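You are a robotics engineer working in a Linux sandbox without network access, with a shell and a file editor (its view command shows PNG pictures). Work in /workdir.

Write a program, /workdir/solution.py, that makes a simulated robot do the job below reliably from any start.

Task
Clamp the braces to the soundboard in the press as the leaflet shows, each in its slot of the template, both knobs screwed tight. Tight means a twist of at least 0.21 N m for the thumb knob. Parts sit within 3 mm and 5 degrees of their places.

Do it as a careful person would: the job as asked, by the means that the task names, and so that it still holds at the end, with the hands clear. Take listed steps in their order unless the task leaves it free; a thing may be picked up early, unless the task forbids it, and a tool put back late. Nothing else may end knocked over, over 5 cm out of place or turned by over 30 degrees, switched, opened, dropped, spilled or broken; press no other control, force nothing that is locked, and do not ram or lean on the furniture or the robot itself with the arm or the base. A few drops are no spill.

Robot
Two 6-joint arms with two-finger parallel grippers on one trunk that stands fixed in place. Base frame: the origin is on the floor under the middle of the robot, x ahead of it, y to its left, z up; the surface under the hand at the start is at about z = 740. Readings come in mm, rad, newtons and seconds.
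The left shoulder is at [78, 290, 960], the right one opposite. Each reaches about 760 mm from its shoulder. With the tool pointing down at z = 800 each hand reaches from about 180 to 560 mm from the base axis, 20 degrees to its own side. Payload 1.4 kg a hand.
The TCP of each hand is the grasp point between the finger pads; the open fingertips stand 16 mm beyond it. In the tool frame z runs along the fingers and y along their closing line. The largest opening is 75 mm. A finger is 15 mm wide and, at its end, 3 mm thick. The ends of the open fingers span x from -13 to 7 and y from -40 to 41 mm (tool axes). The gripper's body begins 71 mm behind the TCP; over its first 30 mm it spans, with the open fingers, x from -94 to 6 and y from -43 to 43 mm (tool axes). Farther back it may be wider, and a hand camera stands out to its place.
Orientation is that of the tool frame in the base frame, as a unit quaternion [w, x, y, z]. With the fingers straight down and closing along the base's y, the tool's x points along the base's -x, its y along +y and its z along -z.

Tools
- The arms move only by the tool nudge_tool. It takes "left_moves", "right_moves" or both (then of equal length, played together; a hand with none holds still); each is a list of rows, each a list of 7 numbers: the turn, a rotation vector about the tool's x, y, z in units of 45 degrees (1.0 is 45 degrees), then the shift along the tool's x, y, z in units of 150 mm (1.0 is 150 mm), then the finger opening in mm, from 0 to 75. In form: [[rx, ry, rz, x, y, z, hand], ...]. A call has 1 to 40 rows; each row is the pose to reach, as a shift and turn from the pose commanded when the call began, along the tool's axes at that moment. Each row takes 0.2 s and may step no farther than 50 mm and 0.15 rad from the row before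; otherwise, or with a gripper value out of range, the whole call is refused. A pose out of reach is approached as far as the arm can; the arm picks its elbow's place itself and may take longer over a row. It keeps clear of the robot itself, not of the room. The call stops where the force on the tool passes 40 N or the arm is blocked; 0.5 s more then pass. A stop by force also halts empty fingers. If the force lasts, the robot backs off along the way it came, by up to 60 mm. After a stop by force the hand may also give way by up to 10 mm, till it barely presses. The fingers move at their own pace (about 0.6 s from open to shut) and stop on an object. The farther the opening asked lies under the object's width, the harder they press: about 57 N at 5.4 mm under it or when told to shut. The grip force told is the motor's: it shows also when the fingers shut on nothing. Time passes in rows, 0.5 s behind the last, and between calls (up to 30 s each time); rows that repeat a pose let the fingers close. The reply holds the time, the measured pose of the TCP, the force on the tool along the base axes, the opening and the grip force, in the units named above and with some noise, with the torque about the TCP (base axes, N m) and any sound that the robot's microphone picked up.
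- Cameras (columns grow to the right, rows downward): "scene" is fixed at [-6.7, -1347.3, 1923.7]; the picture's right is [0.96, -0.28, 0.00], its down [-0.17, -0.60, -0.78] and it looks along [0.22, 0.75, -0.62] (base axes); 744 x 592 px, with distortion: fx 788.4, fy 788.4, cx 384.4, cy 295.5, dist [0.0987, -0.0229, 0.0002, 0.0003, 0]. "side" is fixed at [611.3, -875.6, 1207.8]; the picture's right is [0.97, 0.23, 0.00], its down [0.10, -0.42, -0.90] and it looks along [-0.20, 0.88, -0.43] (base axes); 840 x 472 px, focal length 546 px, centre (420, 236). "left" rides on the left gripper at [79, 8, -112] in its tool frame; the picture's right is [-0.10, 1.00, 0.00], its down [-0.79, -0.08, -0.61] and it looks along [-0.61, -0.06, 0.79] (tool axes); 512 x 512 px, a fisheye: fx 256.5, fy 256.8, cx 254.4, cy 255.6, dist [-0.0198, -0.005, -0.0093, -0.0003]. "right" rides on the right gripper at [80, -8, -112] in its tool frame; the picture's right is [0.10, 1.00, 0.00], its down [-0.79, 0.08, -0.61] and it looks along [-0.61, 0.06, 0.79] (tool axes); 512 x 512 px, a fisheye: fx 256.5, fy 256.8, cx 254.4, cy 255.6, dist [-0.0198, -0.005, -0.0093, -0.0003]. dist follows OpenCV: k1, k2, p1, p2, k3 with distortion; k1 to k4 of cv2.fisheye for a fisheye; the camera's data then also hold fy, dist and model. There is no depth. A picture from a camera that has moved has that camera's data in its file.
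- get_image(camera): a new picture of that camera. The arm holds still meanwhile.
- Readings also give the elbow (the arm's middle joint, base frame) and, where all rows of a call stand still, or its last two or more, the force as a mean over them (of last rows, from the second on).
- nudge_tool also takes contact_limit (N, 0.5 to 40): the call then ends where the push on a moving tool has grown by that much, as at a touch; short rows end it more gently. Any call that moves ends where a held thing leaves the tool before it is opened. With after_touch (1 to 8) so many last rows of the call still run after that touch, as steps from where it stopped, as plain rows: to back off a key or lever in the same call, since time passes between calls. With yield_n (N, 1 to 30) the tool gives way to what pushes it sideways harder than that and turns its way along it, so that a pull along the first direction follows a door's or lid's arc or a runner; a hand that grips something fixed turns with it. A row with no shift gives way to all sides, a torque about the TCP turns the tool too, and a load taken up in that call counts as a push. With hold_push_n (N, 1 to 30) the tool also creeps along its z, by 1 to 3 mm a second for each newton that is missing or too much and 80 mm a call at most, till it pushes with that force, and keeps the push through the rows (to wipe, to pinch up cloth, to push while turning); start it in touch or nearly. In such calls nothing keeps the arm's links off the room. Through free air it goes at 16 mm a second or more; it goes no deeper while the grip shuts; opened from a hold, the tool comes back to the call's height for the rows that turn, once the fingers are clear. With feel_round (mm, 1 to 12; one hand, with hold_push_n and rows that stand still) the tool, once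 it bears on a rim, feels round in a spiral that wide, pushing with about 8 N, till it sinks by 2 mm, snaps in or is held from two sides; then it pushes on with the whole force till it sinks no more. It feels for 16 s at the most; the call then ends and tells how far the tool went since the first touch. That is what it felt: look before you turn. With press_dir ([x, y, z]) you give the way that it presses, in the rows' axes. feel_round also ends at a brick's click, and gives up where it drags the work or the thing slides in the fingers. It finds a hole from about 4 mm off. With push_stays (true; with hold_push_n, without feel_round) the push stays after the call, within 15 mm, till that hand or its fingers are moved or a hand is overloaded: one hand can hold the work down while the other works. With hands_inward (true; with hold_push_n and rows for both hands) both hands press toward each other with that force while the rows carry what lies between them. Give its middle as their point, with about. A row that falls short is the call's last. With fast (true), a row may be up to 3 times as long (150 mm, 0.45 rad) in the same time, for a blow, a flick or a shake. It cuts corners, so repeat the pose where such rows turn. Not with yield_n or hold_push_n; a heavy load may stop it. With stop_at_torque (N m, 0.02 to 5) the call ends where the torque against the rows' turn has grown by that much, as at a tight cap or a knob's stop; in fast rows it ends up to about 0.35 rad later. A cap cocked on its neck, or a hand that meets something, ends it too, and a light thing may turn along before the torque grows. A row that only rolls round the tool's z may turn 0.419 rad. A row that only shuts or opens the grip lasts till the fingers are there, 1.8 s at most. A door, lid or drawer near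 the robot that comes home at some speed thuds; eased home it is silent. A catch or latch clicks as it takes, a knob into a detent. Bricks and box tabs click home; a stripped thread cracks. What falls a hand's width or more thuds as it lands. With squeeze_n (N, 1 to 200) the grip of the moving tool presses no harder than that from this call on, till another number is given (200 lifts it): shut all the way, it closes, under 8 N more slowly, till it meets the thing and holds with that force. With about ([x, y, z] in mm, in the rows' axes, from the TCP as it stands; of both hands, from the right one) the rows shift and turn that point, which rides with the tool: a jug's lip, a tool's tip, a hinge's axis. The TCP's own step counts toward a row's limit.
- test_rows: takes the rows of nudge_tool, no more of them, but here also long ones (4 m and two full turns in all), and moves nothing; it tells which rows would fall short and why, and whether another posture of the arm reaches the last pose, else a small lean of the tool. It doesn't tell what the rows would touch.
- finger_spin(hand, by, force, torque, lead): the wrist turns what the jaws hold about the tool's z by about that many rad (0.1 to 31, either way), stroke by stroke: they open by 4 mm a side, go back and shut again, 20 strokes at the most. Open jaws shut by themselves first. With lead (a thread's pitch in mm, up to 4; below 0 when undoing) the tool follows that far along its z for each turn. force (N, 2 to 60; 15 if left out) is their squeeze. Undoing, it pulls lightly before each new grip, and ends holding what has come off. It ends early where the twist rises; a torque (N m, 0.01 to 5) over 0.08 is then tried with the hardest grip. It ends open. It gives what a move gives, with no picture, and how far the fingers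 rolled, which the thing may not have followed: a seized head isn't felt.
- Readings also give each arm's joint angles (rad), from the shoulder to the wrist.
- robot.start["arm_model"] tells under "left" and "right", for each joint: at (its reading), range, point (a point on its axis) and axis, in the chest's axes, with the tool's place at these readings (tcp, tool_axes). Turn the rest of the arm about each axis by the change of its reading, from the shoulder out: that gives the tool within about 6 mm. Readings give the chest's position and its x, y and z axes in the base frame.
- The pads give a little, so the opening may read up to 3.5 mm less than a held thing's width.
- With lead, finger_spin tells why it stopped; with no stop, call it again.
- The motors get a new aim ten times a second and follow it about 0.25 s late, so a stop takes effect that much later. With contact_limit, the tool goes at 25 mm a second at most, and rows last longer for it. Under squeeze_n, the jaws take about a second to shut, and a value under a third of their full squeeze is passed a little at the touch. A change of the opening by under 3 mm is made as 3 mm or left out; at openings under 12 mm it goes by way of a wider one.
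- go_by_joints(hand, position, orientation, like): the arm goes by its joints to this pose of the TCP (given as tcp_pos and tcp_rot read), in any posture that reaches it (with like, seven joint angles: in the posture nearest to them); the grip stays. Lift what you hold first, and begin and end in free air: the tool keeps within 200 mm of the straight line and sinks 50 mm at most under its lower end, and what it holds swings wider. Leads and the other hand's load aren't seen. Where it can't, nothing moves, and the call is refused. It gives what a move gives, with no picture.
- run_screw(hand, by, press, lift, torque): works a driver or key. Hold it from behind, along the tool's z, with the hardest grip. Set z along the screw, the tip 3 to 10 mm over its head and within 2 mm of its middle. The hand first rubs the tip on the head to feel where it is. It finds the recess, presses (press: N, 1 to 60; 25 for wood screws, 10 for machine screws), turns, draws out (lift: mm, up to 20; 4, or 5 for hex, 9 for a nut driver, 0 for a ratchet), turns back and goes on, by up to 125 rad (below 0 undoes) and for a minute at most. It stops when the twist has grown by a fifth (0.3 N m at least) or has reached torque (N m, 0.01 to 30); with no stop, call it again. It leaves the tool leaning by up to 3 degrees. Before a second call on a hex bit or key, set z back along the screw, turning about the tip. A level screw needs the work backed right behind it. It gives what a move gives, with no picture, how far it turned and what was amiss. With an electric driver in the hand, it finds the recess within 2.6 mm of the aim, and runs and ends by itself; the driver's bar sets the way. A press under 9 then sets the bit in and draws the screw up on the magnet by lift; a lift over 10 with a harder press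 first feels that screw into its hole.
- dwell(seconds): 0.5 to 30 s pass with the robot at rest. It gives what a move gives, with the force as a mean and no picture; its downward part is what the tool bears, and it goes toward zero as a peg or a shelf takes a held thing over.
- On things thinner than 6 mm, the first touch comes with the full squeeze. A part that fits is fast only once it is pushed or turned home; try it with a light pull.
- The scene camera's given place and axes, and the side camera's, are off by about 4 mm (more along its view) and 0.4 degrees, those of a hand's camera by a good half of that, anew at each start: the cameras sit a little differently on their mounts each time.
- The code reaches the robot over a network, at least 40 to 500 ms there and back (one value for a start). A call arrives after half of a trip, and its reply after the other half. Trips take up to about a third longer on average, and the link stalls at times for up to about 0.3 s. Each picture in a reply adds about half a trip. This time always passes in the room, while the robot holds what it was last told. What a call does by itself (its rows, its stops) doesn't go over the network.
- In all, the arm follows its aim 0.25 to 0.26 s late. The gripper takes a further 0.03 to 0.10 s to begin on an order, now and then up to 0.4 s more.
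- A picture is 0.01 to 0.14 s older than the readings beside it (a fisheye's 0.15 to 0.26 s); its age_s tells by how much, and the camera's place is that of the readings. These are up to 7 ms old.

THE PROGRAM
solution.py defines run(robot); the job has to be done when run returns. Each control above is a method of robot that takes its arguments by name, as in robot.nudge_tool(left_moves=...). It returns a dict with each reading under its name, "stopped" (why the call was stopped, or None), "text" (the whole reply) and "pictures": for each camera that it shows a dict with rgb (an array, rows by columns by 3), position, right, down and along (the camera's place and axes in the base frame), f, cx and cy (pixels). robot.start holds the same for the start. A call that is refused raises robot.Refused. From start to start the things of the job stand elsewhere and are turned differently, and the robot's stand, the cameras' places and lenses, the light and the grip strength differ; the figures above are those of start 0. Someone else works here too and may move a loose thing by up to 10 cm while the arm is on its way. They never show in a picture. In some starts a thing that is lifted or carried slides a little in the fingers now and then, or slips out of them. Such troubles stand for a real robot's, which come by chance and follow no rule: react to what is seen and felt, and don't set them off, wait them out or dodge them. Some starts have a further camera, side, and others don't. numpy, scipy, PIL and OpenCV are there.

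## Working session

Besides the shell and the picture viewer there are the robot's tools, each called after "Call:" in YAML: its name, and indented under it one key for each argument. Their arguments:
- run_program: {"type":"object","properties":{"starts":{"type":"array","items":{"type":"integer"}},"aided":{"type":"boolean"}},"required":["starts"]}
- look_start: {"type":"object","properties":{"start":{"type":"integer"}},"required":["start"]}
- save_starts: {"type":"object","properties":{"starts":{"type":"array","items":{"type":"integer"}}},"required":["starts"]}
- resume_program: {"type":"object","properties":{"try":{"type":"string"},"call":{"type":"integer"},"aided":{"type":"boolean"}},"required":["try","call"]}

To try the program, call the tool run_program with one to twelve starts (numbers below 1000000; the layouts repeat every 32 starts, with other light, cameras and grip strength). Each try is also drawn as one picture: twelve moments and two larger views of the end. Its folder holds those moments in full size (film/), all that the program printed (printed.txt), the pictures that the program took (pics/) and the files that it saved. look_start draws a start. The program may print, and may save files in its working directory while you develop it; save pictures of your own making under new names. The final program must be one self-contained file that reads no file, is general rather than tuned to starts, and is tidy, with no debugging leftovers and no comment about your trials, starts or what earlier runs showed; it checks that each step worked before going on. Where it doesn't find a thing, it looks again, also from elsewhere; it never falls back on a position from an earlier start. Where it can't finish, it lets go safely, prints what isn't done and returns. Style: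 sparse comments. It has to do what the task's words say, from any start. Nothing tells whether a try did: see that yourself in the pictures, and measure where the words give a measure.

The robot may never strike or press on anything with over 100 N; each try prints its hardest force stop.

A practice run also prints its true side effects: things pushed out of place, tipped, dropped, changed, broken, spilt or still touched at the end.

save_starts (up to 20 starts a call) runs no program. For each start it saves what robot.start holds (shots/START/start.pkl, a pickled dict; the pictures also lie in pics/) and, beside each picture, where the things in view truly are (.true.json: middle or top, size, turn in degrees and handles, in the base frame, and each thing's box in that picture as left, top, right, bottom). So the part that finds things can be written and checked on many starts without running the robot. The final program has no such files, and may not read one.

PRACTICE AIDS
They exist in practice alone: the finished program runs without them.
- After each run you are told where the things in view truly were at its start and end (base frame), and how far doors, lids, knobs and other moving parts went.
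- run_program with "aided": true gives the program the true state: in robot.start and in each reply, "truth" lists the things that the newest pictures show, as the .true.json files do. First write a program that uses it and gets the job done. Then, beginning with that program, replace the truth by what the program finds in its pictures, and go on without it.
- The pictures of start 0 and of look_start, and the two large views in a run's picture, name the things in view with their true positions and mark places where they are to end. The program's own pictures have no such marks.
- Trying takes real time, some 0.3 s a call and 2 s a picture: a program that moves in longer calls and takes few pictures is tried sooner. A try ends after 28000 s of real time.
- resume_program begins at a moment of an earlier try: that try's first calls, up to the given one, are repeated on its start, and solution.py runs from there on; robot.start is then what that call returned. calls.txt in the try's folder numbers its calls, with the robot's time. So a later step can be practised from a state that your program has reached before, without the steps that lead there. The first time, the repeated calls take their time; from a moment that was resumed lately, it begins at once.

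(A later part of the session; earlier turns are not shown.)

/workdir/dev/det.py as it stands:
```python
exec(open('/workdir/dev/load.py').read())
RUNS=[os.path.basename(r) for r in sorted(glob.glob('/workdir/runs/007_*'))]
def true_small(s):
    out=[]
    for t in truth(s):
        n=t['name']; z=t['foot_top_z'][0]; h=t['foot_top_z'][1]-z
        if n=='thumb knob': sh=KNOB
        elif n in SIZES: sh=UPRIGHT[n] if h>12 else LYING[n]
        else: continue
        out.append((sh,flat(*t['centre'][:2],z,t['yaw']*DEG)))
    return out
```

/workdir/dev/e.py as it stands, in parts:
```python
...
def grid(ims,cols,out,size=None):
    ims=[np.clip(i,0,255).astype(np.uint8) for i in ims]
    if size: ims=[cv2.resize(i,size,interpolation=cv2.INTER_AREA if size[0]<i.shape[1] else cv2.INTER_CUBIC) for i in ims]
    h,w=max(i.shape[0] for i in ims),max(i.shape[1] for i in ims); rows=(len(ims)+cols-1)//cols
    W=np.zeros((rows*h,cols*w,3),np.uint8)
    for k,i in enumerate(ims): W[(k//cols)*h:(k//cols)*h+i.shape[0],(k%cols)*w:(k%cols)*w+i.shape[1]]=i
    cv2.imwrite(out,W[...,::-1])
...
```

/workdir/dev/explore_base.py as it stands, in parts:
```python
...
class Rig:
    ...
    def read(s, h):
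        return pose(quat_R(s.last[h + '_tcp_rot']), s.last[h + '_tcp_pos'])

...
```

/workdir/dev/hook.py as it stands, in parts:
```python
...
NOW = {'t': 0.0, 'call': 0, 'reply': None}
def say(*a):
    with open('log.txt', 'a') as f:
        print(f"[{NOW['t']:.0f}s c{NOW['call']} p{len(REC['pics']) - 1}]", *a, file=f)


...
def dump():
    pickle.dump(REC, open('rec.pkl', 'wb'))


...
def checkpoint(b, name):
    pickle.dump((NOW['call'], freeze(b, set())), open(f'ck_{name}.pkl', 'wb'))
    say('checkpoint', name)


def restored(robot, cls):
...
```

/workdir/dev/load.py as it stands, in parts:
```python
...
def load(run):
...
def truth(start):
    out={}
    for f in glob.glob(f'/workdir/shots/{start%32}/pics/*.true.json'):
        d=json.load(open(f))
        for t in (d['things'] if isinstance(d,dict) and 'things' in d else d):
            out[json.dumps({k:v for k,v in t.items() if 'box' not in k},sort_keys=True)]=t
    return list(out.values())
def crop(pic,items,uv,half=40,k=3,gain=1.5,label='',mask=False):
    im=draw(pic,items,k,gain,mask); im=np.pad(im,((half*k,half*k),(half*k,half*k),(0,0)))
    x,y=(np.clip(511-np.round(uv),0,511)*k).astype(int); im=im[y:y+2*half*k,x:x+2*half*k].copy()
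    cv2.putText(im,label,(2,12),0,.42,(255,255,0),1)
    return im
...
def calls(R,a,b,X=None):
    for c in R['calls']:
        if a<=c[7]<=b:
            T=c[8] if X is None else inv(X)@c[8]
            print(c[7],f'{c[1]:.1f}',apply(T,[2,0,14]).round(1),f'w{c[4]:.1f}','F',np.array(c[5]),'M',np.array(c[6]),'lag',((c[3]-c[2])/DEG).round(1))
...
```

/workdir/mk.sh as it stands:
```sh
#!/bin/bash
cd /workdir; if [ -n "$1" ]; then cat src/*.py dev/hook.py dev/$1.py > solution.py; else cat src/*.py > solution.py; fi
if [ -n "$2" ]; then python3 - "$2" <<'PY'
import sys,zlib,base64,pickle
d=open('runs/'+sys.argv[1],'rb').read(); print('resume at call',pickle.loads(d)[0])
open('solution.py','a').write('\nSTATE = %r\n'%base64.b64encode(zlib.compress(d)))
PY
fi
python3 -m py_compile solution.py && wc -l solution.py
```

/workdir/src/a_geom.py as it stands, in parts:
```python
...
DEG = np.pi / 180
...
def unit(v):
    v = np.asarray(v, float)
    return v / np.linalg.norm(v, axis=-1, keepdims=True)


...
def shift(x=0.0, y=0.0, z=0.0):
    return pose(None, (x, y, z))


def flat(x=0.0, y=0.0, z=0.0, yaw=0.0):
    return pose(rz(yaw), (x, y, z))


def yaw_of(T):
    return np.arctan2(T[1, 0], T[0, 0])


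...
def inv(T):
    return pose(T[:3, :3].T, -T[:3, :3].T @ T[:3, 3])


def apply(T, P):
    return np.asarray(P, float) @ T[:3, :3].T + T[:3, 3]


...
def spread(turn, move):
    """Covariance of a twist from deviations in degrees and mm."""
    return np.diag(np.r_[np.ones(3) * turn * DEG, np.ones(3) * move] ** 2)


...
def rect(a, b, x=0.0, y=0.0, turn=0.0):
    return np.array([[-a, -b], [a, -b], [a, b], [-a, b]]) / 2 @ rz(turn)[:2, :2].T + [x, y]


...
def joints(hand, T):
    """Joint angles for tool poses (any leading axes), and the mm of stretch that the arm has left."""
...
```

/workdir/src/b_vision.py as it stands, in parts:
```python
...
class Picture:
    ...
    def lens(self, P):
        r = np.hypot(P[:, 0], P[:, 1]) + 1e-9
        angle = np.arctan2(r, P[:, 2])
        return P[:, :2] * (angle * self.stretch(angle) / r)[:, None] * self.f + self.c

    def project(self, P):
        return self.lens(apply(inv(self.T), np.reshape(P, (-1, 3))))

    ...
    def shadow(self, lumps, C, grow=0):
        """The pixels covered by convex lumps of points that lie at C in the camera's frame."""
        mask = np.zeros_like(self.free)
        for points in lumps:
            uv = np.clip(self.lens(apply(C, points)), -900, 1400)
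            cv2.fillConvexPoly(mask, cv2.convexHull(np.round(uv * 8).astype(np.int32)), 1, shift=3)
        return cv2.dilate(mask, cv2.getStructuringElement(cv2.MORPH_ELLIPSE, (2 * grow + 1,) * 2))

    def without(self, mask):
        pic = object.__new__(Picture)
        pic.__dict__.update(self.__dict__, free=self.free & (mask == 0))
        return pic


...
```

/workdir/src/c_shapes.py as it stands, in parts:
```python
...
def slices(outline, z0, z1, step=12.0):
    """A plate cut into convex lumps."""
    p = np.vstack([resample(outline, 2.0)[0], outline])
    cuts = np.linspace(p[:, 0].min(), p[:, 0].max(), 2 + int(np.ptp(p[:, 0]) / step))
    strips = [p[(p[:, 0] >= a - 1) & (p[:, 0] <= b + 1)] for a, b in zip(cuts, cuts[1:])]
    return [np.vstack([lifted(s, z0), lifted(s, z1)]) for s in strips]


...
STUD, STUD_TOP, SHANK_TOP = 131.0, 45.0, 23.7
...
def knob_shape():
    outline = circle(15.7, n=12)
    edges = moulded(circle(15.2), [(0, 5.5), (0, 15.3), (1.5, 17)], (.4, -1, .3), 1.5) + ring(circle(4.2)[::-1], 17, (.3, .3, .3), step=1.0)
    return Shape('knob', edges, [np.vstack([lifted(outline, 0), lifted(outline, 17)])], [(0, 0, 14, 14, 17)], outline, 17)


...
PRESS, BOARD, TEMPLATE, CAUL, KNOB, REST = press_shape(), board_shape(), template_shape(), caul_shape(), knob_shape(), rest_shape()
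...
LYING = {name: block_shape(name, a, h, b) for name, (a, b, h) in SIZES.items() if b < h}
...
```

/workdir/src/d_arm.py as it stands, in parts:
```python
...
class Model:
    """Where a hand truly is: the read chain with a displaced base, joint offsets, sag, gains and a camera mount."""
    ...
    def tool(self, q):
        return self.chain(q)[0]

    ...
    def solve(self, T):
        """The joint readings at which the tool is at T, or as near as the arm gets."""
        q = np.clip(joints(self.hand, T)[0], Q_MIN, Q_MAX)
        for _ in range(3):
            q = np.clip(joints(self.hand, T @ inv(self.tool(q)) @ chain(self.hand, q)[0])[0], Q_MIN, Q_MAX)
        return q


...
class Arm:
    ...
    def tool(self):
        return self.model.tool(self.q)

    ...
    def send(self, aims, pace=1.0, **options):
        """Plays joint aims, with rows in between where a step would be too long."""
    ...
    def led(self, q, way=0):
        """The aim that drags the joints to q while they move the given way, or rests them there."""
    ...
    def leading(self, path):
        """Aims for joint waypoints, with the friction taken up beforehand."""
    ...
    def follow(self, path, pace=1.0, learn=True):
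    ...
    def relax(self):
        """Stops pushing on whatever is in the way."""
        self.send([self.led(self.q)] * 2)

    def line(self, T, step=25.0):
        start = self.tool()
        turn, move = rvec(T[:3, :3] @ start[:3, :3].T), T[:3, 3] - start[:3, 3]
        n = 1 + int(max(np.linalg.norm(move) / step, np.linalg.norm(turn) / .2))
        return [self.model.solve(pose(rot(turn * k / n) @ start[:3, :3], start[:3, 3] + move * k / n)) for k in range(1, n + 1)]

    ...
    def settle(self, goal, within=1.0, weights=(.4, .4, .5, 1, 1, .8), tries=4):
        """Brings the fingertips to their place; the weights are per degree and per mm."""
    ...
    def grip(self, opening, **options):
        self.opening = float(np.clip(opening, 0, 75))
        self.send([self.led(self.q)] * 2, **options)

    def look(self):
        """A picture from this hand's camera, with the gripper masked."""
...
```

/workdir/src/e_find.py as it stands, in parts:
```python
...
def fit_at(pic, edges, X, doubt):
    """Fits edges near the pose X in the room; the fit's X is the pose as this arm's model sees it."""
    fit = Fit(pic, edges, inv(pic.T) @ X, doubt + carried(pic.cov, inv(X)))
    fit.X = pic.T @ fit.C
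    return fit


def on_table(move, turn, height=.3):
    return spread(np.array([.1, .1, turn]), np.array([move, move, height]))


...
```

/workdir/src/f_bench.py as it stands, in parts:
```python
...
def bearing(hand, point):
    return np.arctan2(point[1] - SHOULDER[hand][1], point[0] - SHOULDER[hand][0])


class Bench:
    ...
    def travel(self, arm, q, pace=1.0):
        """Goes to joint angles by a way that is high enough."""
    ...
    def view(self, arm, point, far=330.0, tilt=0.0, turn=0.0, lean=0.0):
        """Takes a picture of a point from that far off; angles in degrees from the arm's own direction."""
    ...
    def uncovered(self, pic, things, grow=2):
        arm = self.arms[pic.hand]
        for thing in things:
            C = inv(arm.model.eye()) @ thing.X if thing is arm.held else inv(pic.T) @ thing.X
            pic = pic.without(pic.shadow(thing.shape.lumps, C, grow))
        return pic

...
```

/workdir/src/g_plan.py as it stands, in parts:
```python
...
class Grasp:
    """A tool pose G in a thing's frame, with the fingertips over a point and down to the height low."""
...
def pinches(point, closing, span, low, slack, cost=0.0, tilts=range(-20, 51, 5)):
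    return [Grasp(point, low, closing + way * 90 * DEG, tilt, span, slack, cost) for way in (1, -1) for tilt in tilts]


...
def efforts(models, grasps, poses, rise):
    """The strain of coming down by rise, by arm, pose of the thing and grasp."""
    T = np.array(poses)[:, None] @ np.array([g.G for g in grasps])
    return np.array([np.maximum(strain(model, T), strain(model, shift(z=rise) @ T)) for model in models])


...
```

View /tmp/a.png

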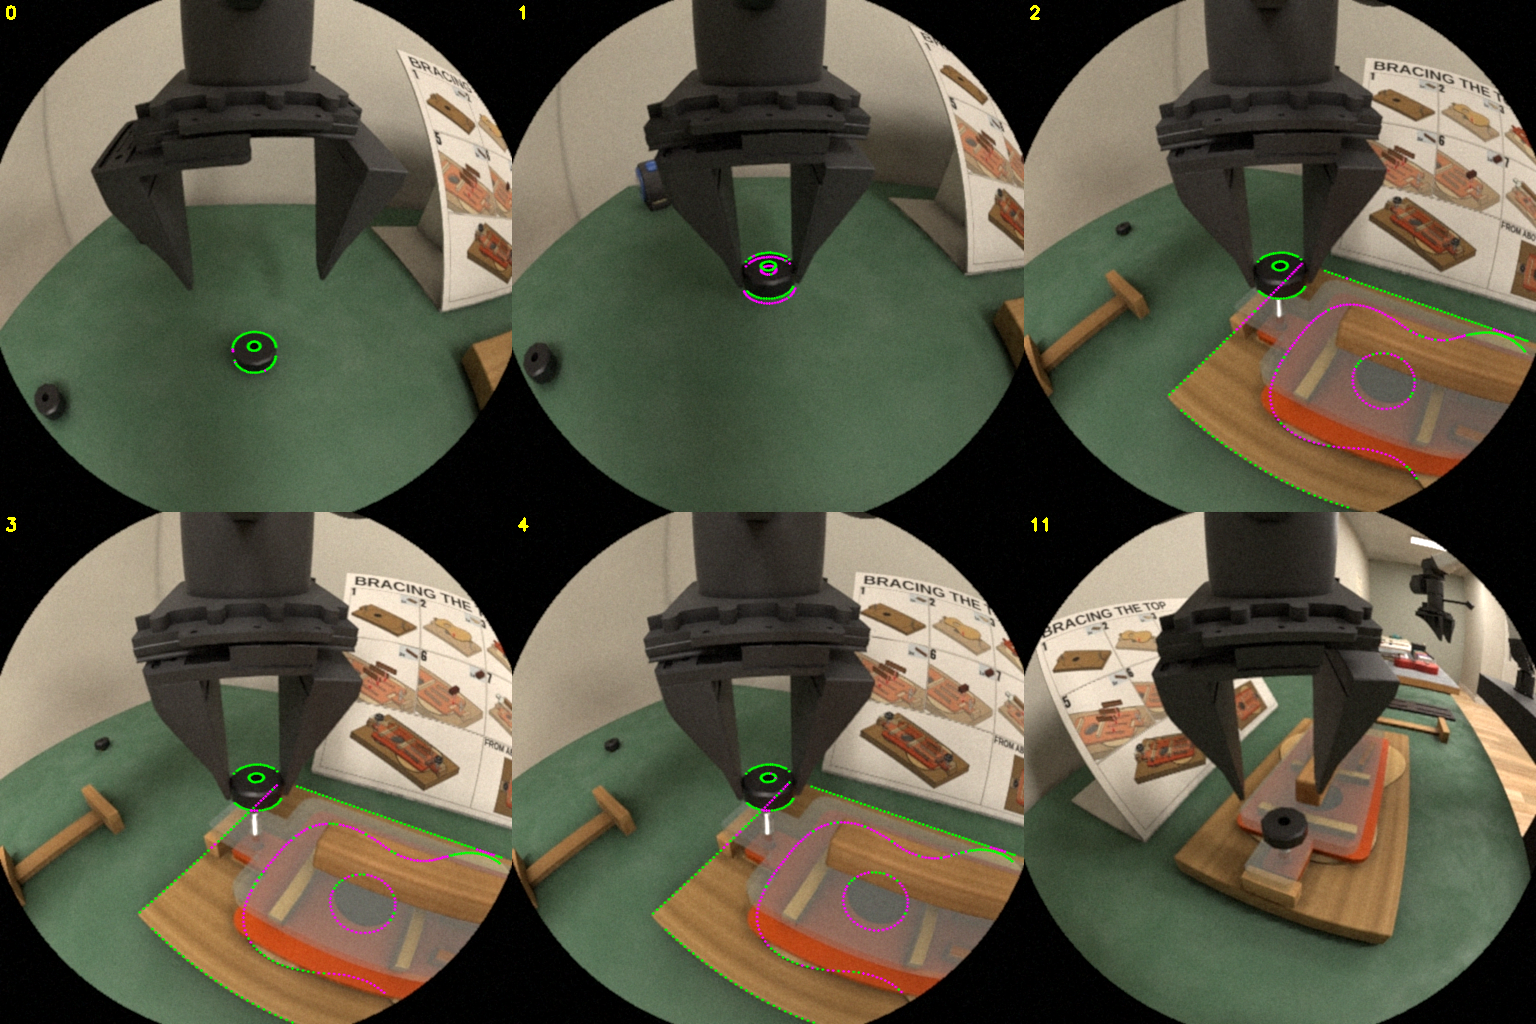

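```bash
cd /workdir && cat > /tmp/v.py <<'E'
exec(open('/workdir/dev/load.py').read())
R,get=load('018_start0')
for i in range(6):
    m=R['pics'][i]
    for f in m['fits']:
        if f['top']==17: print(i,'world',(m['T']@f['guess'])[:3,3],(m['T']@f['C'])[:3,3],'tool',(m['eye']@f['guess'])[:3,3],(m['eye']@f['C'])[:3,3],round(f['share'],2),np.sqrt(np.diag(f['cov']))[3:])
        else: print('   press',(m['T']@f['C'])[:3,3],apply(m['T']@f['C'],[131,0,45]))
calls(R,416,426)
print(R['pics'][0]['mount'][:3,3],R['pics'][0]['eye'][:3,3])
E
python3 /tmp/v.py
```

```text
0 world [595.88 431.27 739.19] [595.36 434.23 739.96] tool [33.7   1.21 79.29] [33.46  4.22 78.57] 0.91 [1.88 2.55 1.44]
1 world [594.72 433.62 761.77] [594.67 433.47 761.71] tool [ 5.9   0.   24.49] [ 5.99 -0.15 24.52] 0.04 [0.59 0.61 0.5 ]
1 world [594.72 433.62 761.77] [597.88 433.89 762.68] tool [ 5.9   0.   24.49] [ 2.62 -0.25 24.71] 0.97 [3.21 1.07 2.51]
2 world [479.1  221.4  816.73] [479.05 221.52 816.74] tool [ 2.62 -0.25 24.71] [ 2.58 -0.13 24.71] 1.0 [0.29 0.3  0.27]
   press [484.4   94.8  763.77] [482.91 225.64 809.23]
3 world [484.55 224.93 814.62] [484.57 225.   814.65] tool [ 2.62 -0.25 24.71] [ 2.56 -0.21 24.7 ] 0.96 [0.29 0.3  0.27]
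   press [483.37  94.33 763.87] [482.14 225.21 809.19]
4 world [484.02 224.6  814.6 ] [484.07 224.6  814.64] tool [ 2.62 -0.25 24.71] [ 2.57 -0.28 24.69] 0.93 [0.29 0.3  0.27]
   press [483.48  94.2  763.83] [482.13 225.09 809.12]
5 world [481.27 225.18 806.3 ] [481.28 225.28 806.29] tool [ 2.62 -0.25 24.71] [ 2.55 -0.19 24.74] 0.99 [0.63 0.63 0.58]
   press [483.58  94.   763.92] [482.22 224.9  809.19]
416 747.4 [601.6 430.8 811.6] w74.6 F [-7.5 -2.2  0.6] M [-0.02 -0.01  0.  ] lag [-17.  -19.1  50.3 -55.6   2.2   4.9]
418 750.1 [597.8 435.9 768.6] w47.5 F [-5.9 -1.1  0.7] M [ 0.   -0.04  0.01] lag [ 0.3 -1.9 -4.4  6.4  0.2  0.4]
419 752.0 [593.6 434.7 764.9] w47.5 F [-3.4 -1.1 -0.1] M [-0.02  0.    0.02] lag [ 0.2 -0.5  0.1 -0.7  0.4 -0.1]
420 753.5 [595.9 434.7 765.5] w47.5 F [2.7 1.2 0.4] M [ 0.01 -0.01 -0.07] lag [ 0.1 -0.3 -0.  -0.   0.4  0. ]
421 755.6 [595.2 434.9 750.9] w47.5 F [ 2.2  1.1 -0.4] M [-0.01  0.03  0.04] lag [-0.2 -1.  -2.1  2.8 -0.6  0.1]
422 757.1 [595.4 434.4 751.1] w47.5 F [3.5 1.1 0.2] M [-0.05  0.03  0.04] lag [ 0.1  0.  -0.6  0.2  0.5  0. ]
423 758.1 [594.9 434.3 750.7] w30.4 F [ 4.9  0.9 -0.9] M [-0.01  0.03  0.02] lag [ 0.1 -0.3 -0.4 -0.   0.3  0. ]
424 760.6 [594.8 433.7 773. ] w30.0 F [ 3.8  1.1 -0.8] M [-0.01 -0.01 -0.01] lag [-0.1  1.3  1.6 -3.7  0.2 -0.1]
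426 764.2 [476.8 219.8 827.1] w30.0 F [-1.8  0.5 -0.7] M [-0.07 -0.03 -0.03] lag [-26.5  31.1 -44.    4.3 -15.9 -54.7]
[  81.76    7.88 -110.68] [  81.64    7.77 -110.73]
```

```bash
cd /workdir && cat > dev/x6.py <<'E'


def knob_truth():
    return [(t['centre'][2], t['yaw'], t['tilt']) for t in NOW.get('truth') or [] if 'knob' in t['name'] and t['centre'][2] > 760]


def run(robot):
    b, fresh = restored(robot, Job)
    try:
        arm = b.arm('left')
        stud = shift(*apply(b.press.X, (STUD, 0, 35.5)))
        arm.opening = 75
        for tilt, turn in ((10, 0), (40, 0), (25, 40)):
            pic = b.view(arm, stud[:3, 3], 190, tilt, turn)
        press = fit_at(b.uncovered(pic, b.stack), PRESS.edges, b.press.X, on_table(.5, .2)).X
        stud = shift(*apply(press, (STUD, 0, 35.5)))
        g = Grasp((0, 0), 6, 0, 20, 30, 14)
        h = bearing('left', stud[:3, 3])
        arm.opening = g.opening
        b.travel(arm, arm.model.solve(stud @ flat(0, 0, 25, h + 75 * DEG) @ g.G))
        arm.follow(arm.line(stud @ flat(yaw=h + 75 * DEG) @ g.G), .3)
        z = 0
        for k in range(24):
            def arc(a0, a1):
                return [arm.model.solve(stud @ flat(0, 0, z, h + a * DEG) @ g.G) for a in np.linspace(a0, a1, 11)[1:]]
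            arm.grip(0, squeeze_n=15)
            w = arm.width
            aims, way = arm.leading(arc(75, -75))
            stopped = None
            try:
                arm.send(aims[:1] + aims[1::2], .6, stop_at_torque=.15)
            except Trouble as e:
                stopped = str(e)
            r = NOW['reply']
            T = inv(stud) @ arm.tool() @ inv(g.G)
            arm.look()
            say(k, 'w', w, arm.width, T[:3, 3], round((yaw_of(T) - h) / DEG, 1), knob_truth(), r['left_force'], r['left_ft_torque'], (arm.aim - arm.q) / DEG, stopped)
            if stopped:
                say(r['text'][:600])
                checkpoint(b, 'stop')
                break
            z = T[2, 3] * .5 + z * .5
            arm.grip(g.opening)
            aims, way = arm.leading(arc(-75, 75))
            arm.send(aims[:1] + aims[1::2] + [aims[-1]], 1)
            checkpoint(b, f's{k}')
    except Exception:
        say(traceback.format_exc()[-500:])
    finally:
        dump()
E
./mk.sh x6 018_start0/ck_started.pkl
```

```text
resume at call 453
1652 solution.py
```

Call:
resume_program:
  try: "018_start0"
  call: 453
  aided: true

```text
start 0: the program ran to its end; ended at 1108 s after 101 calls; force stops 0; side effects: none; picture: runs/019_start0/film.png
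truly, at the start (base frame, mm): spruce soundboard middle [378.0, 399.0, 765.0], turned 180.0 degrees; orange template middle [404.0, -168.0, 767.0], turned 180.0 degrees; cross brace middle [244.0, -252.0, 748.0], turned 46.0 degrees; cross brace middle [316.0, -332.0, 752.0], turned 2.0 degrees; tail block middle [695.0, -229.0, 748.0], turned -65.0 degrees; fan brace middle [594.0, -402.0, 748.0], turned -176.0 degrees; fan brace middle [488.0, -389.0, 748.0], turned -176.0 degrees; fan brace middle [611.0, -182.0, 748.0], turned 98.0 degrees; clear caul middle [306.0, 104.0, 757.0], turned -91.0 degrees; thumb knob middle [599.0, 425.0, 748.0], turned -78.0 degrees; thumb knob middle [520.0, 573.0, 748.0], turned 87.0 degrees; press base middle [485.0, 90.0, 774.0], turned -90.0 degrees; brace holder middle [410.0, -309.0, 743.0], turned -88.0 degrees; soundboard rest middle [363.0, 399.0, 752.0], turned -90.0 degrees; template rest middle [389.0, -168.0, 752.0], turned -90.0 degrees
truly, at the end (base frame, mm): spruce soundboard middle [485.0, 90.0, 765.0], turned -90.0 degrees; orange template middle [486.0, 89.0, 770.0], turned -90.0 degrees; cross brace middle [485.0, 178.0, 774.0], turned 180.0 degrees; cross brace middle [486.0, 99.0, 774.0], turned -180.0 degrees; tail block middle [486.0, -11.0, 774.0], turned 0.0 degrees; fan brace middle [451.0, 44.0, 774.0], turned -97.0 degrees; fan brace middle [485.0, 44.0, 774.0], turned -90.0 degrees; fan brace middle [519.0, 45.0, 774.0], turned 97.0 degrees; clear caul middle [485.0, 90.0, 799.0], turned -90.0 degrees; thumb knob middle [485.0, 221.0, 801.0], turned -160.0 degrees; thumb knob middle [520.0, 573.0, 748.0], turned 87.0 degrees; press base middle [485.0, 90.0, 774.0], turned -90.0 degrees;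 soundboard rest middle [363.0, 399.0, 752.0], turned -90.0 degrees; brace holder middle [410.0, -309.0, 743.0], turned -88.0 degrees; leaflet middle [752.0, 45.0, 873.0], turned -85.0 degrees; template rest middle [389.0, -168.0, 752.0], turned -90.0 degrees
```

```bash
cd /workdir && grep -v checkpoint runs/019_start0/log.txt | cut -c1-300 | tail -50
```

```text
[830s c465 p3] 0 w 30.7 28.4 [ 0.04  5.18 -1.41] -73.6 [(808.0, 72.0, 0)] [-4.3, 0.0, 0.3] [0.06, 0.13, 0.06] [-0.2   1.29 -1.49  1.31 -1.73 -1.55] None
[849s c471 p4] 1 w 32.3 29.7 [ 0.22  3.54 -0.62] -74.1 [(807.0, -75.0, 0)] [-4.7, -0.1, -0.3] [0.05, -0.04, 0.04] [-0.12  1.14 -0.91  0.59 -1.07 -1.03] None
[868s c477 p5] 2 w 32.3 30.0 [-0.01  2.97 -0.65] -73.9 [(807.0, 135.0, 0)] [-4.1, -0.2, 0.5] [0.03, 0.13, 0.06] [-0.19  1.35 -1.3   1.02 -1.04 -1.32] None
[888s c483 p6] 3 w 32.3 28.4 [ 0.28  2.67 -0.63] -74.2 [(806.0, -17.0, 0)] [-5.7, -0.5, -0.4] [0.06, -0.06, 0.07] [-0.24  1.12 -0.9   0.63 -1.07 -1.03] None
[908s c489 p7] 4 w 31.7 29.4 [-0.01  3.38 -0.93] -73.8 [(806.0, -162.0, 0)] [-4.6, 0.7, -0.4] [0.07, 0.0, 0.08] [-0.14  1.39 -1.45  1.18 -1.06 -1.32] None
[926s c495 p8] 5 w 31.7 30.4 [ 0.17  3.08 -0.91] -74.0 [(805.0, 50.0, 0)] [-4.8, 0.3, -0.5] [0.07, -0.07, 0.06] [-0.28  1.24 -1.13  0.89 -1.28 -1.32] None
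[945s c501 p9] 6 w 32.3 29.0 [ 0.28  3.33 -1.28] -74.0 [(805.0, -103.0, 0)] [-3.4, -0.1, 0.6] [0.08, 0.06, 0.1] [-0.29  1.44 -1.54  1.36 -1.39 -1.32] None
[966s c507 p10] 7 w 31.7 28.1 [-0.12  5.16 -0.06] -73.8 [(804.0, 117.0, 0)] [-4.6, 0.8, -0.1] [0.1, 0.11, 0.08] [-0.09  1.44 -1.18  0.7  -1.46 -1.26] None
[985s c513 p11] 8 w 32.7 29.7 [ 0.2   2.3  -0.67] -74.2 [(804.0, -29.0, 0)] [-3.6, 0.0, -0.1] [0.04, 0.0, 0.03] [-0.26  1.48 -1.57  1.32 -1.   -1.03] None
[1004s c519 p12] 9 w 32.0 30.0 [ 0.32  2.89 -0.62] -73.8 [(803.0, -179.0, 0)] [-3.6, -0.4, 0.4] [0.03, 0.08, 0.1] [-0.19  1.4  -1.4   1.22 -1.04 -1.43] None
[1023s c525 p13] 10 w 32.0 28.4 [ 0.14  3.29 -1.11] -73.9 [(803.0, 28.0, 0)] [-4.3, 0.2, -0.4] [0.07, 0.15, 0.09] [-0.25  1.42 -1.53  1.32 -1.29 -1.32] None
[1042s c531 p14] 11 w 32.3 28.1 [-0.27  5.2  -1.68] -73.8 [(802.0, -108.0, 0)] [-4.1, 1.3, 0.0] [0.07, 0.12, 0.08] [-0.09  1.31 -1.41  1.06 -1.46 -1.26] None
[1059s c537 p15] 12 w 32.3 29.7 [ 0.28  3.02 -1.09] -74.0 [(802.0, 106.0, 0)] [-4.8, -0.1, -0.2] [0.08, -0.01, 0.08] [-0.18  1.06 -0.76  0.48 -1.05 -1.15] None
[1079s c543 p16] 13 w 30.4 30.0 [ 0.01  2.53 -1.24] -74.2 [(801.0, -44.0, 0)] [-5.5, 0.9, 0.2] [0.07, -0.06, 0.07] [-0.26  1.08 -0.84  0.52 -1.06 -1.03] None
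[1098s c549 p17] 14 w 32.0 0.0 [0.7  0.84 2.84] -74.4 [(801.0, -160.0, 0)] [-6.1, -0.2, 1.2] [0.06, -0.05, 0.0] [-0.26  1.99 -1.46  0.99 -0.6  -0.86] None
[1108s c554 p18] 15 w 32.0 12.9 [-0.09  0.    3.81] 58.6 [(801.0, -160.0, 0)] [-0.4, -0.8, -0.6] [-0.01, 0.02, 0.02] [0. 0. 0. 0. 0. 0.] the left arm was stopped: stopped in row 6 (left hand): the held thing left the tool; the commanded pose is now the measured one
[1108s c554 p18] t: 1107.7
left_tcp_pos: [483.4, 216.9, 827.8]
left_tcp_rot: [0.162, -0.413, 0.895, 0.047]
left_force: [-0.4, -0.8, -0.6]
left_ft_torque: [-0.01, 0.02, 0.02]
left_width: 12.9
left_gripper_force: 0.1
left_joint angles: [0.211, 0.616, 0.0, 1.618, 0.698, 1.841, 1.049]
left_elbow: [228.9, 264.1, 1174.9]
right_tcp_pos: [272.2, -508.4, 936.0]
right_tcp_rot: [-0.002, 0.409, 0.912, 0.019]
right_force: [0.1, 0.2, -0.5]
right_ft_torque: [-0.01, -0.01, 0.0]
right_width: 47.9
right_gripper_force: 0.0
right_joint angles: [-0.801, 0.293, 0.0, 1.667, 1.199, 1.536, 0.04]
right_elbow: [126.9, -369.1, 1212.9]
le
```

```bash
cd /workdir && cat > /tmp/v.py <<'E'
exec(open('/workdir/dev/load.py').read())
R,get=load('019_start0'); out=[]
g=Grasp((0,0),6,0,20,30,14)
for i in (3,4,5,10,13,16,17):
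    pic=get(i); m=pic.meta; C=inv(m['eye'])@inv(g.G)
    out.append(crop(pic,[(KNOB.edges,C)],pic.lens(apply(C,[[0,0,8]]))[0],55,3,2.,str(i)))
for i in (0,1,2):
    pic=get(i); pf=fit_at(pic.without(pic.shadow(TEMPLATE.lumps+BOARD.lumps+slices(rect(320,100),18,28),inv(pic.T)@flat(483.5,94,766,np.pi/2),2)),PRESS.edges,flat(483.5,94,764,np.pi/2+.01),on_table(2,1))
    X=pf.X@shift(STUD,0,35.5); f=fit_at(pic,KNOB.edges,X,spread(.1,3))
    print(pf.share,pf.good,pf.X[:3,3],(inv(X)@f.X)[:3,3],f.share,inv(X)[:3,:3]@unit(X[:3,3]-pic.T[:3,3]))
    out.append(crop(pic,[(KNOB.edges,inv(pic.T)@X)],pic.project(X[:3,3]+[0,0,8])[0],41,4,2.,str(i)))
grid(out,4,'/tmp/a.png')
E
python3 /tmp/v.py
```

```text
0.9844559585492227 190 [484.28  93.56 764.11] [ 0.26 -0.95 -1.87] 0.8888888888888888 [-0.06 -0.34 -0.94]
0.6990291262135923 72 [483.21  93.39 763.22] [-0.38 -2.81 -1.88] 0.9444444444444444 [-0.14 -0.75 -0.64]
0.9622641509433962 102 [482.83  92.77 763.58] [ 0.36 -1.9  -2.17] 0.9666666666666667 [ 0.01 -0.55 -0.83]
```

View /tmp/a.png

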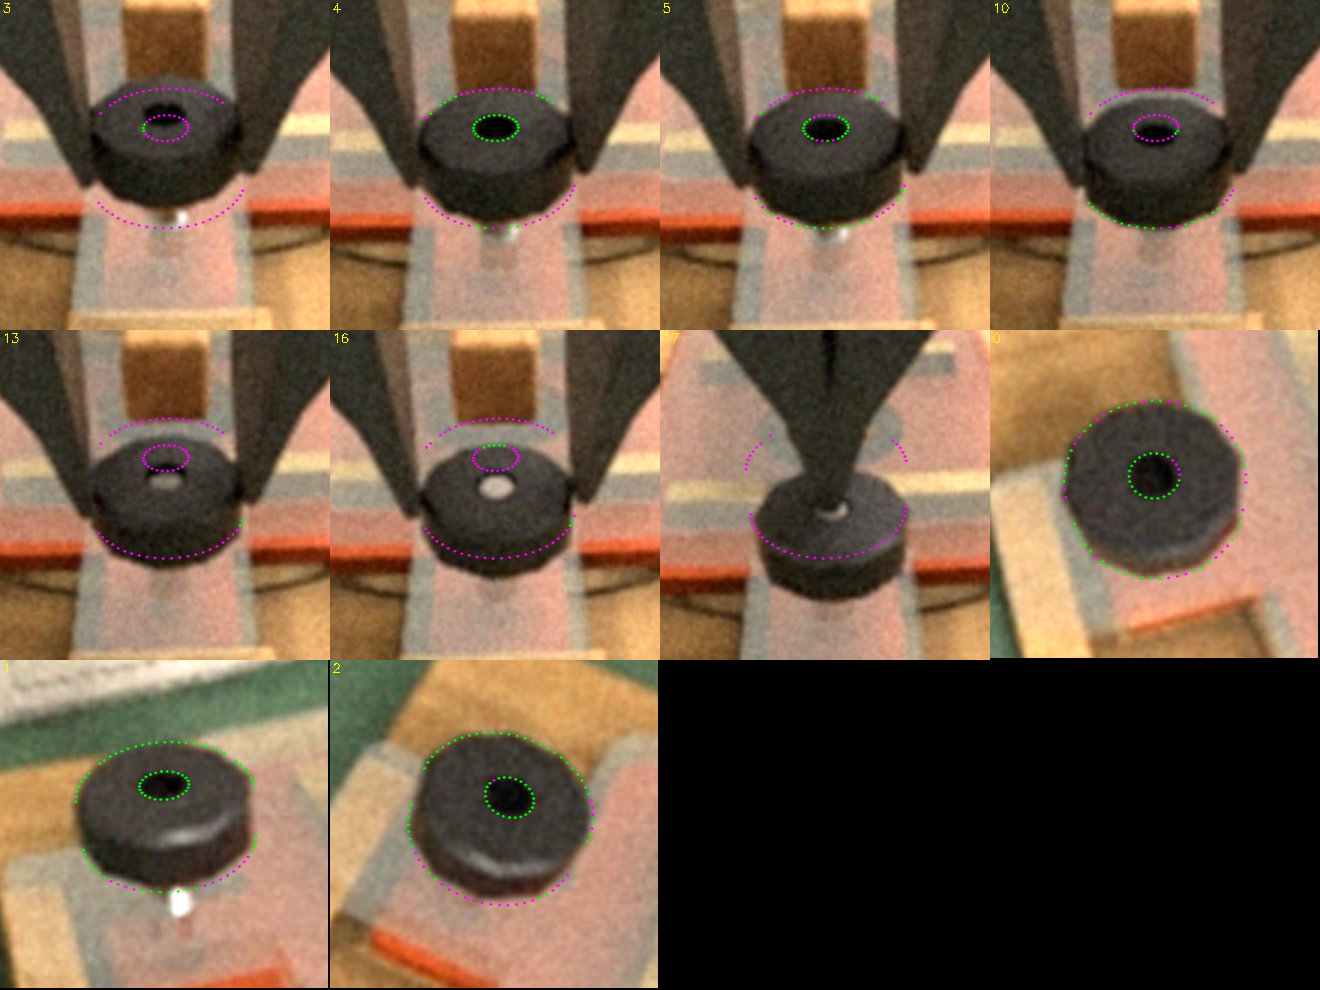

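```bash
cd /workdir && sed -i 's/moulded(circle(15.2), \[(0, 5.5), (0, 15.3), (1.5, 17)\]/moulded(circle(14.95), [(0, 5.9), (0, 15.3), (1.5, 17)]/; s/circle(4.2)\[::-1\], 17/circle(4.1)[::-1], 17/' src/c_shapes.py && cat > dev/x6.py <<'E'


def knob_truth():
    return [(t['centre'], t['yaw'], t['tilt']) for t in NOW.get('truth') or [] if ('knob' in t['name'] or 'press' in t['name']) and t['centre'][2] > 760]


def run(robot):
    b, fresh = restored(robot, Job)
    try:
        arm = b.arm('left')
        stud = shift(*apply(b.press.X, (STUD, 0, 28)))
        g = Grasp((0, 0), 4, 0, 20, 30, 14)
        h = bearing('left', stud[:3, 3])
        def at(a):
            return stud @ flat(0, 0, 0, h + a * DEG) @ g.G
        arm.follow(arm.line(at(75)), .3)
        arm.settle(at(75), 1.0)
        arm.look()
        arm.grip(0, squeeze_n=15)
        last = 75
        for a in [45, 15, -5, -15, -25, -30, -35, -40, -44, -48, -52, -56, -60, -64, -68, -72]:
            path = [arm.model.solve(at(x)) for x in np.linspace(last, a, 4)]
            way = np.sign(path[-1] - path[0])
            arm.send([arm.led(q, way) for q in path[1:]] + [arm.led(path[-1], way)] * 3, .4)
            last = a
            r = NOW['reply']
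            T = inv(stud) @ arm.tool() @ inv(g.G)
            arm.look()
            F, M = np.array(r['left_force']), np.array(r['left_ft_torque'])
            Mz = M[2] + np.cross(arm.tool()[:3, 3] - stud[:3, 3], F)[2] / 1000
            say(a, 'w', arm.width, T[:3, 3], round((yaw_of(T) - h) / DEG, 1), [t[1] for t in knob_truth()], F, M, f'Mz {Mz:.2f}', (arm.aim - arm.q) / DEG)
            if Mz > .6:
                break
        say(knob_truth())
        b.arms['left'].relax()
        arm.grip(g.opening)
        arm.look()
        say(knob_truth())
    except Exception:
        say(traceback.format_exc()[-500:])
    finally:
        dump()
E
./mk.sh x6 019_start0/ck_s13.pkl
```

```text
resume at call 545
1644 solution.py
```

Call:
resume_program:
  try: "019_start0"
  call: 545
  aided: true

```text
start 0: the program ran to its end; ended at 1132 s after 38 calls; force stops 0; side effects: none; picture: runs/020_start0/film.png
truly, at the start (base frame, mm): spruce soundboard middle [378.0, 399.0, 765.0], turned 180.0 degrees; orange template middle [404.0, -168.0, 767.0], turned 180.0 degrees; cross brace middle [244.0, -252.0, 748.0], turned 46.0 degrees; cross brace middle [316.0, -332.0, 752.0], turned 2.0 degrees; tail block middle [695.0, -229.0, 748.0], turned -65.0 degrees; fan brace middle [594.0, -402.0, 748.0], turned -176.0 degrees; fan brace middle [488.0, -389.0, 748.0], turned -176.0 degrees; fan brace middle [611.0, -182.0, 748.0], turned 98.0 degrees; clear caul middle [306.0, 104.0, 757.0], turned -91.0 degrees; thumb knob middle [599.0, 425.0, 748.0], turned -78.0 degrees; thumb knob middle [520.0, 573.0, 748.0], turned 87.0 degrees; press base middle [485.0, 90.0, 774.0], turned -90.0 degrees; brace holder middle [410.0, -309.0, 743.0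], turned -88.0 degrees; soundboard rest middle [363.0, 399.0, 752.0], turned -90.0 degrees; template rest middle [389.0, -168.0, 752.0], turned -90.0 degrees
truly, at the end (base frame, mm): spruce soundboard middle [485.0, 90.0, 765.0], turned -90.0 degrees; orange template middle [486.0, 89.0, 770.0], turned -90.0 degrees; cross brace middle [485.0, 178.0, 774.0], turned -180.0 degrees; cross brace middle [486.0, 99.0, 774.0], turned -180.0 degrees; tail block middle [486.0, -11.0, 774.0], turned 0.0 degrees; fan brace middle [451.0, 44.0, 774.0], turned -97.0 degrees; fan brace middle [485.0, 44.0, 774.0], turned -90.0 degrees; fan brace middle [519.0, 45.0, 774.0], turned 97.0 degrees; clear caul middle [485.0, 90.0, 799.0], turned -90.0 degrees; thumb knob middle [485.0, 221.0, 801.0], turned -166.0 degrees; thumb knob middle [520.0, 573.0, 748.0], turned 87.0 degrees; press base middle [485.0, 90.0, 774.0], turned -90.0 degrees; soundboard rest middle [363.0, 399.0, 752.0], turned -90.0 degrees; brace holder middle [410.0, -309.0, 743.0], turned -88.0 degrees; leaflet middle [752.0, 45.0, 873.0], turned -85.0 degrees; template rest middle [389.0, -168.0, 752.0], turned -90.0 degrees
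```

```bash
cd /workdir && grep -v checkpoint runs/020_start0/log.txt | cut -c1-300 | tail -50
```

```text
[1093s c550 p1] 45 w 28.7 [0.39 1.69 0.34] 45.2 [-75.0, -90.0] [ 3.2 -0.7 -1.7] [0.14 0.   0.1 ] Mz 0.10 [-0.21 -1.34  0.04 -0.51 -0.64 -0.47]
[1097s c552 p2] 15 w 28.4 [0.29 2.13 0.15] 15.4 [-106.0, -90.0] [ 2.7 -2.4 -1.8] [0.13 0.01 0.1 ] Mz 0.10 [-0.12 -1.31 -0.04 -0.49 -0.61 -0.65]
[1100s c554 p3] -5 w 28.4 [0.28 1.79 0.41] -4.5 [-126.0, -90.0] [ 5.1 -0.6 -2.4] [-0.05  0.13  0.06] Mz 0.05 [-0.1  -1.32  0.04 -0.6  -0.51 -0.76]
[1103s c556 p4] -15 w 28.4 [-0.3   2.16 -0.96] -14.4 [-136.0, -90.0] [-3.4  0.7  0. ] [0.   0.03 0.13] Mz 0.14 [-0.16  1.02 -1.03  0.73 -0.78 -0.83]
[1105s c558 p5] -25 w 28.4 [-0.24  2.11 -0.81] -24.2 [-146.0, -90.0] [-2.2 -0.4 -0.2] [0.03 0.04 0.12] Mz 0.13 [-0.08  1.16 -1.25  1.   -0.65 -1.  ]
[1108s c560 p6] -30 w 28.4 [-0.39  1.83 -0.89] -28.9 [-151.0, -90.0] [-3.8  0.2  0.2] [-0.07  0.11  0.16] Mz 0.17 [-0.17  1.23 -1.39  1.18 -0.83 -1.33]
[1110s c562 p7] -35 w 28.4 [-0.1   2.17 -1.01] -33.9 [-156.0, -90.0] [-5.1 -0.5 -0.8] [ 0.05 -0.15  0.22] Mz 0.24 [-0.17  0.97 -0.94  0.74 -0.94 -1.3 ]
[1112s c564 p8] -40 w 28.4 [-0.36  2.11 -0.94] -38.4 [-160.0, -90.0] [-3.2  0.8  0.1] [0.02 0.08 0.27] Mz 0.28 [-0.13  1.18 -1.32  1.18 -0.94 -1.88]
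[1114s c566 p9] -44 w 28.7 [-0.43  2.06 -1.12] -41.8 [-163.0, -90.0] [-4.2 -1.  -0.5] [0.   0.11 0.29] Mz 0.31 [-0.06  1.25 -1.51  1.46 -0.84 -2.39]
[1116s c568 p10] -48 w 29.0 [-0.19  2.   -0.98] -46.4 [-164.0, -90.0] [-4.1  0.6  0.3] [0.07 0.04 0.34] Mz 0.36 [-0.04  0.84 -0.72  0.57 -0.68 -1.84]
[1118s c570 p11] -52 w 29.4 [-0.31  2.38 -0.99] -50.2 [-164.0, -90.0] [-4.2 -0.4 -0.5] [ 0.09 -0.13  0.35] Mz 0.37 [-0.09  0.93 -0.85  0.7  -0.9  -1.95]
[1121s c572 p12] -56 w 29.7 [-0.53  2.52 -0.87] -54.2 [-165.0, -90.0] [-3.9  0.2 -0.4] [0.06 0.07 0.31] Mz 0.33 [-0.08  0.98 -0.92  0.72 -0.91 -2.02]
[1123s c574 p13] -60 w 30.0 [-0.76  2.73 -1.01] -58.2 [-166.0, -90.0] [-5.4  0.5 -0.3] [ 0.06 -0.1   0.3 ] Mz 0.33 [-0.14  1.12 -1.18  0.96 -1.08 -2.06]
[1125s c576 p14] -64 w 30.0 [-0.44  2.99 -0.9 ] -62.9 [-166.0, -90.0] [-4.3 -0.3 -0.6] [ 0.05 -0.07  0.26] Mz 0.29 [-0.1   1.06 -1.03  0.72 -0.97 -1.21]
[1127s c578 p15] -68 w 30.0 [-0.57  2.31 -0.81] -66.8 [-166.0, -90.0] [-4.4 -0.6  0.7] [0.05 0.02 0.22] Mz 0.24 [-0.17  1.14 -1.17  0.89 -0.93 -1.45]
[1130s c580 p16] -72 w 30.0 [-0.29  2.02 -0.75] -70.9 [-166.0, -90.0] [-3.2 -0.8  0.3] [0.   0.01 0.15] Mz 0.17 [-0.14  1.15 -1.16  0.92 -0.78 -1.31]
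[1130s c580 p16] [([485.0, 221.0, 801.0], -166.0, 0), ([485.0, 90.0, 774.0], -90.0, 0)]
[1132s c583 p17] [([485.0, 221.0, 801.0], -166.0, 0), ([485.0, 90.0, 774.0], -90.0, 0)]
```

```bash
cd /workdir && cat dev/lay.py; cat > /tmp/v.py <<'E'
exec(open('/workdir/dev/det.py').read())
models=[Model('left'),Model('right')]
for s in range(32):
    T=truth(s); by=lambda n:[t for t in T if t['name']==n]
    p=by('press base')[0]['centre']; L=by('leaflet')
    row=f'{s:2d} press {p[0]:.0f},{p[1]:4.0f} '
    if L:
        L=L[0]; XL=flat(*L['centre'][:2],0,L['yaw']*DEG); sz=L['size']
        row+=f"leaf {L['centre'][0]-p[0]:.0f},{L['centre'][1]-p[1]:4.0f} {L['yaw']:.0f} {sz} "
        d=[np.linalg.norm(np.maximum(np.abs(apply(inv(XL),X[:3,3])[:2])-np.array(sz[:2])/2,0)) for sh,X in true_small(s)]
        row+=f'near {np.sort(d)[:2].round()} '
    row+=f'n{len(true_small(s))} lying {[sh.name[:3] for sh,X in true_small(s) if sh in LYING.values()]}'
    P=flat(*p[:2],764,np.pi/2); home=P@shift(z=18)
    gs=[g for x in (-70,-45,0,45,70) for g in pinches((x,0),90*DEG,22,14,20)]
    e=efforts(models,gs,[home],35)[:,0]+[g.cost for g in gs]; m,k=np.unravel_index(e.argmin(),e.shape)
    sp=joints(models[m].hand,home@gs[k].G)[1]
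    row+=f' caul {e.min():.1f} {models[m].hand} t{gs[k].tilt} x{apply(gs[k].G,[2,0,14])[0]:.0f} spare {sp:.0f}'
    print(row)
E
python3 /tmp/v.py
```

```text
exec(open('/workdir/dev/load.py').read())
def layout(s):
    L={}
    for t in truth(s): L.setdefault(t['name'],{})[tuple(t['centre'])]=t
    L={k:list(v.values()) for k,v in L.items()}
    P={4:(585,40),7:(485,-60),8:(585,-10),9:(535,40),16:(535,-10),13:(585,-10)}
    p=L['press base'][0]['centre'][:2] if 'press base' in L else P[s%32]
    out={'press':flat(*p,764,90*DEG)}
    for k,n in (('spruce soundboard','board'),('orange template','template')):
        t=L[k][0]; out[n]=flat(*t['centre'][:2],764,(t['yaw']+180)*DEG)
    t=L['clear caul'][0]; out['caul']=flat(*t['centre'][:2],740,t['yaw']*DEG)
    out['small']=[(k,flat(*t['centre'][:2],t['foot_top_z'][0],t['yaw']*DEG),t['tilt']) for k in ('cross brace','fan brace','tail block','thumb knob') for t in L[k]]
    t=L['brace holder'][0]; out['holder']=flat(*t['centre'][:2],740,(t['yaw']+90)*DEG)
    return out
 0 press 485,  90 n8 lying [] caul 0.4 left t0 x70 spare 91
 1 press 585, -10 n8 lying [] caul 6.5 right t50 x-70 spare 13
 2 press 485,  40 leaf 251, -59 -99 [420.0, 193.0, 265.0] near [ 75. 153.] n8 lying [] caul 0.5 left t15 x70 spare 69
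 3 press 535,-110 n8 lying [] caul 0.7 right t-5 x-70 spare 50Traceback (most recent call last):
  File "/tmp/v.py", line 5, in <module>
    p=by('press base')[0]['centre']; L=by('leaflet')
      ~~~~~~~~~~~~~~~~^^^
IndexError: list index out of range
```

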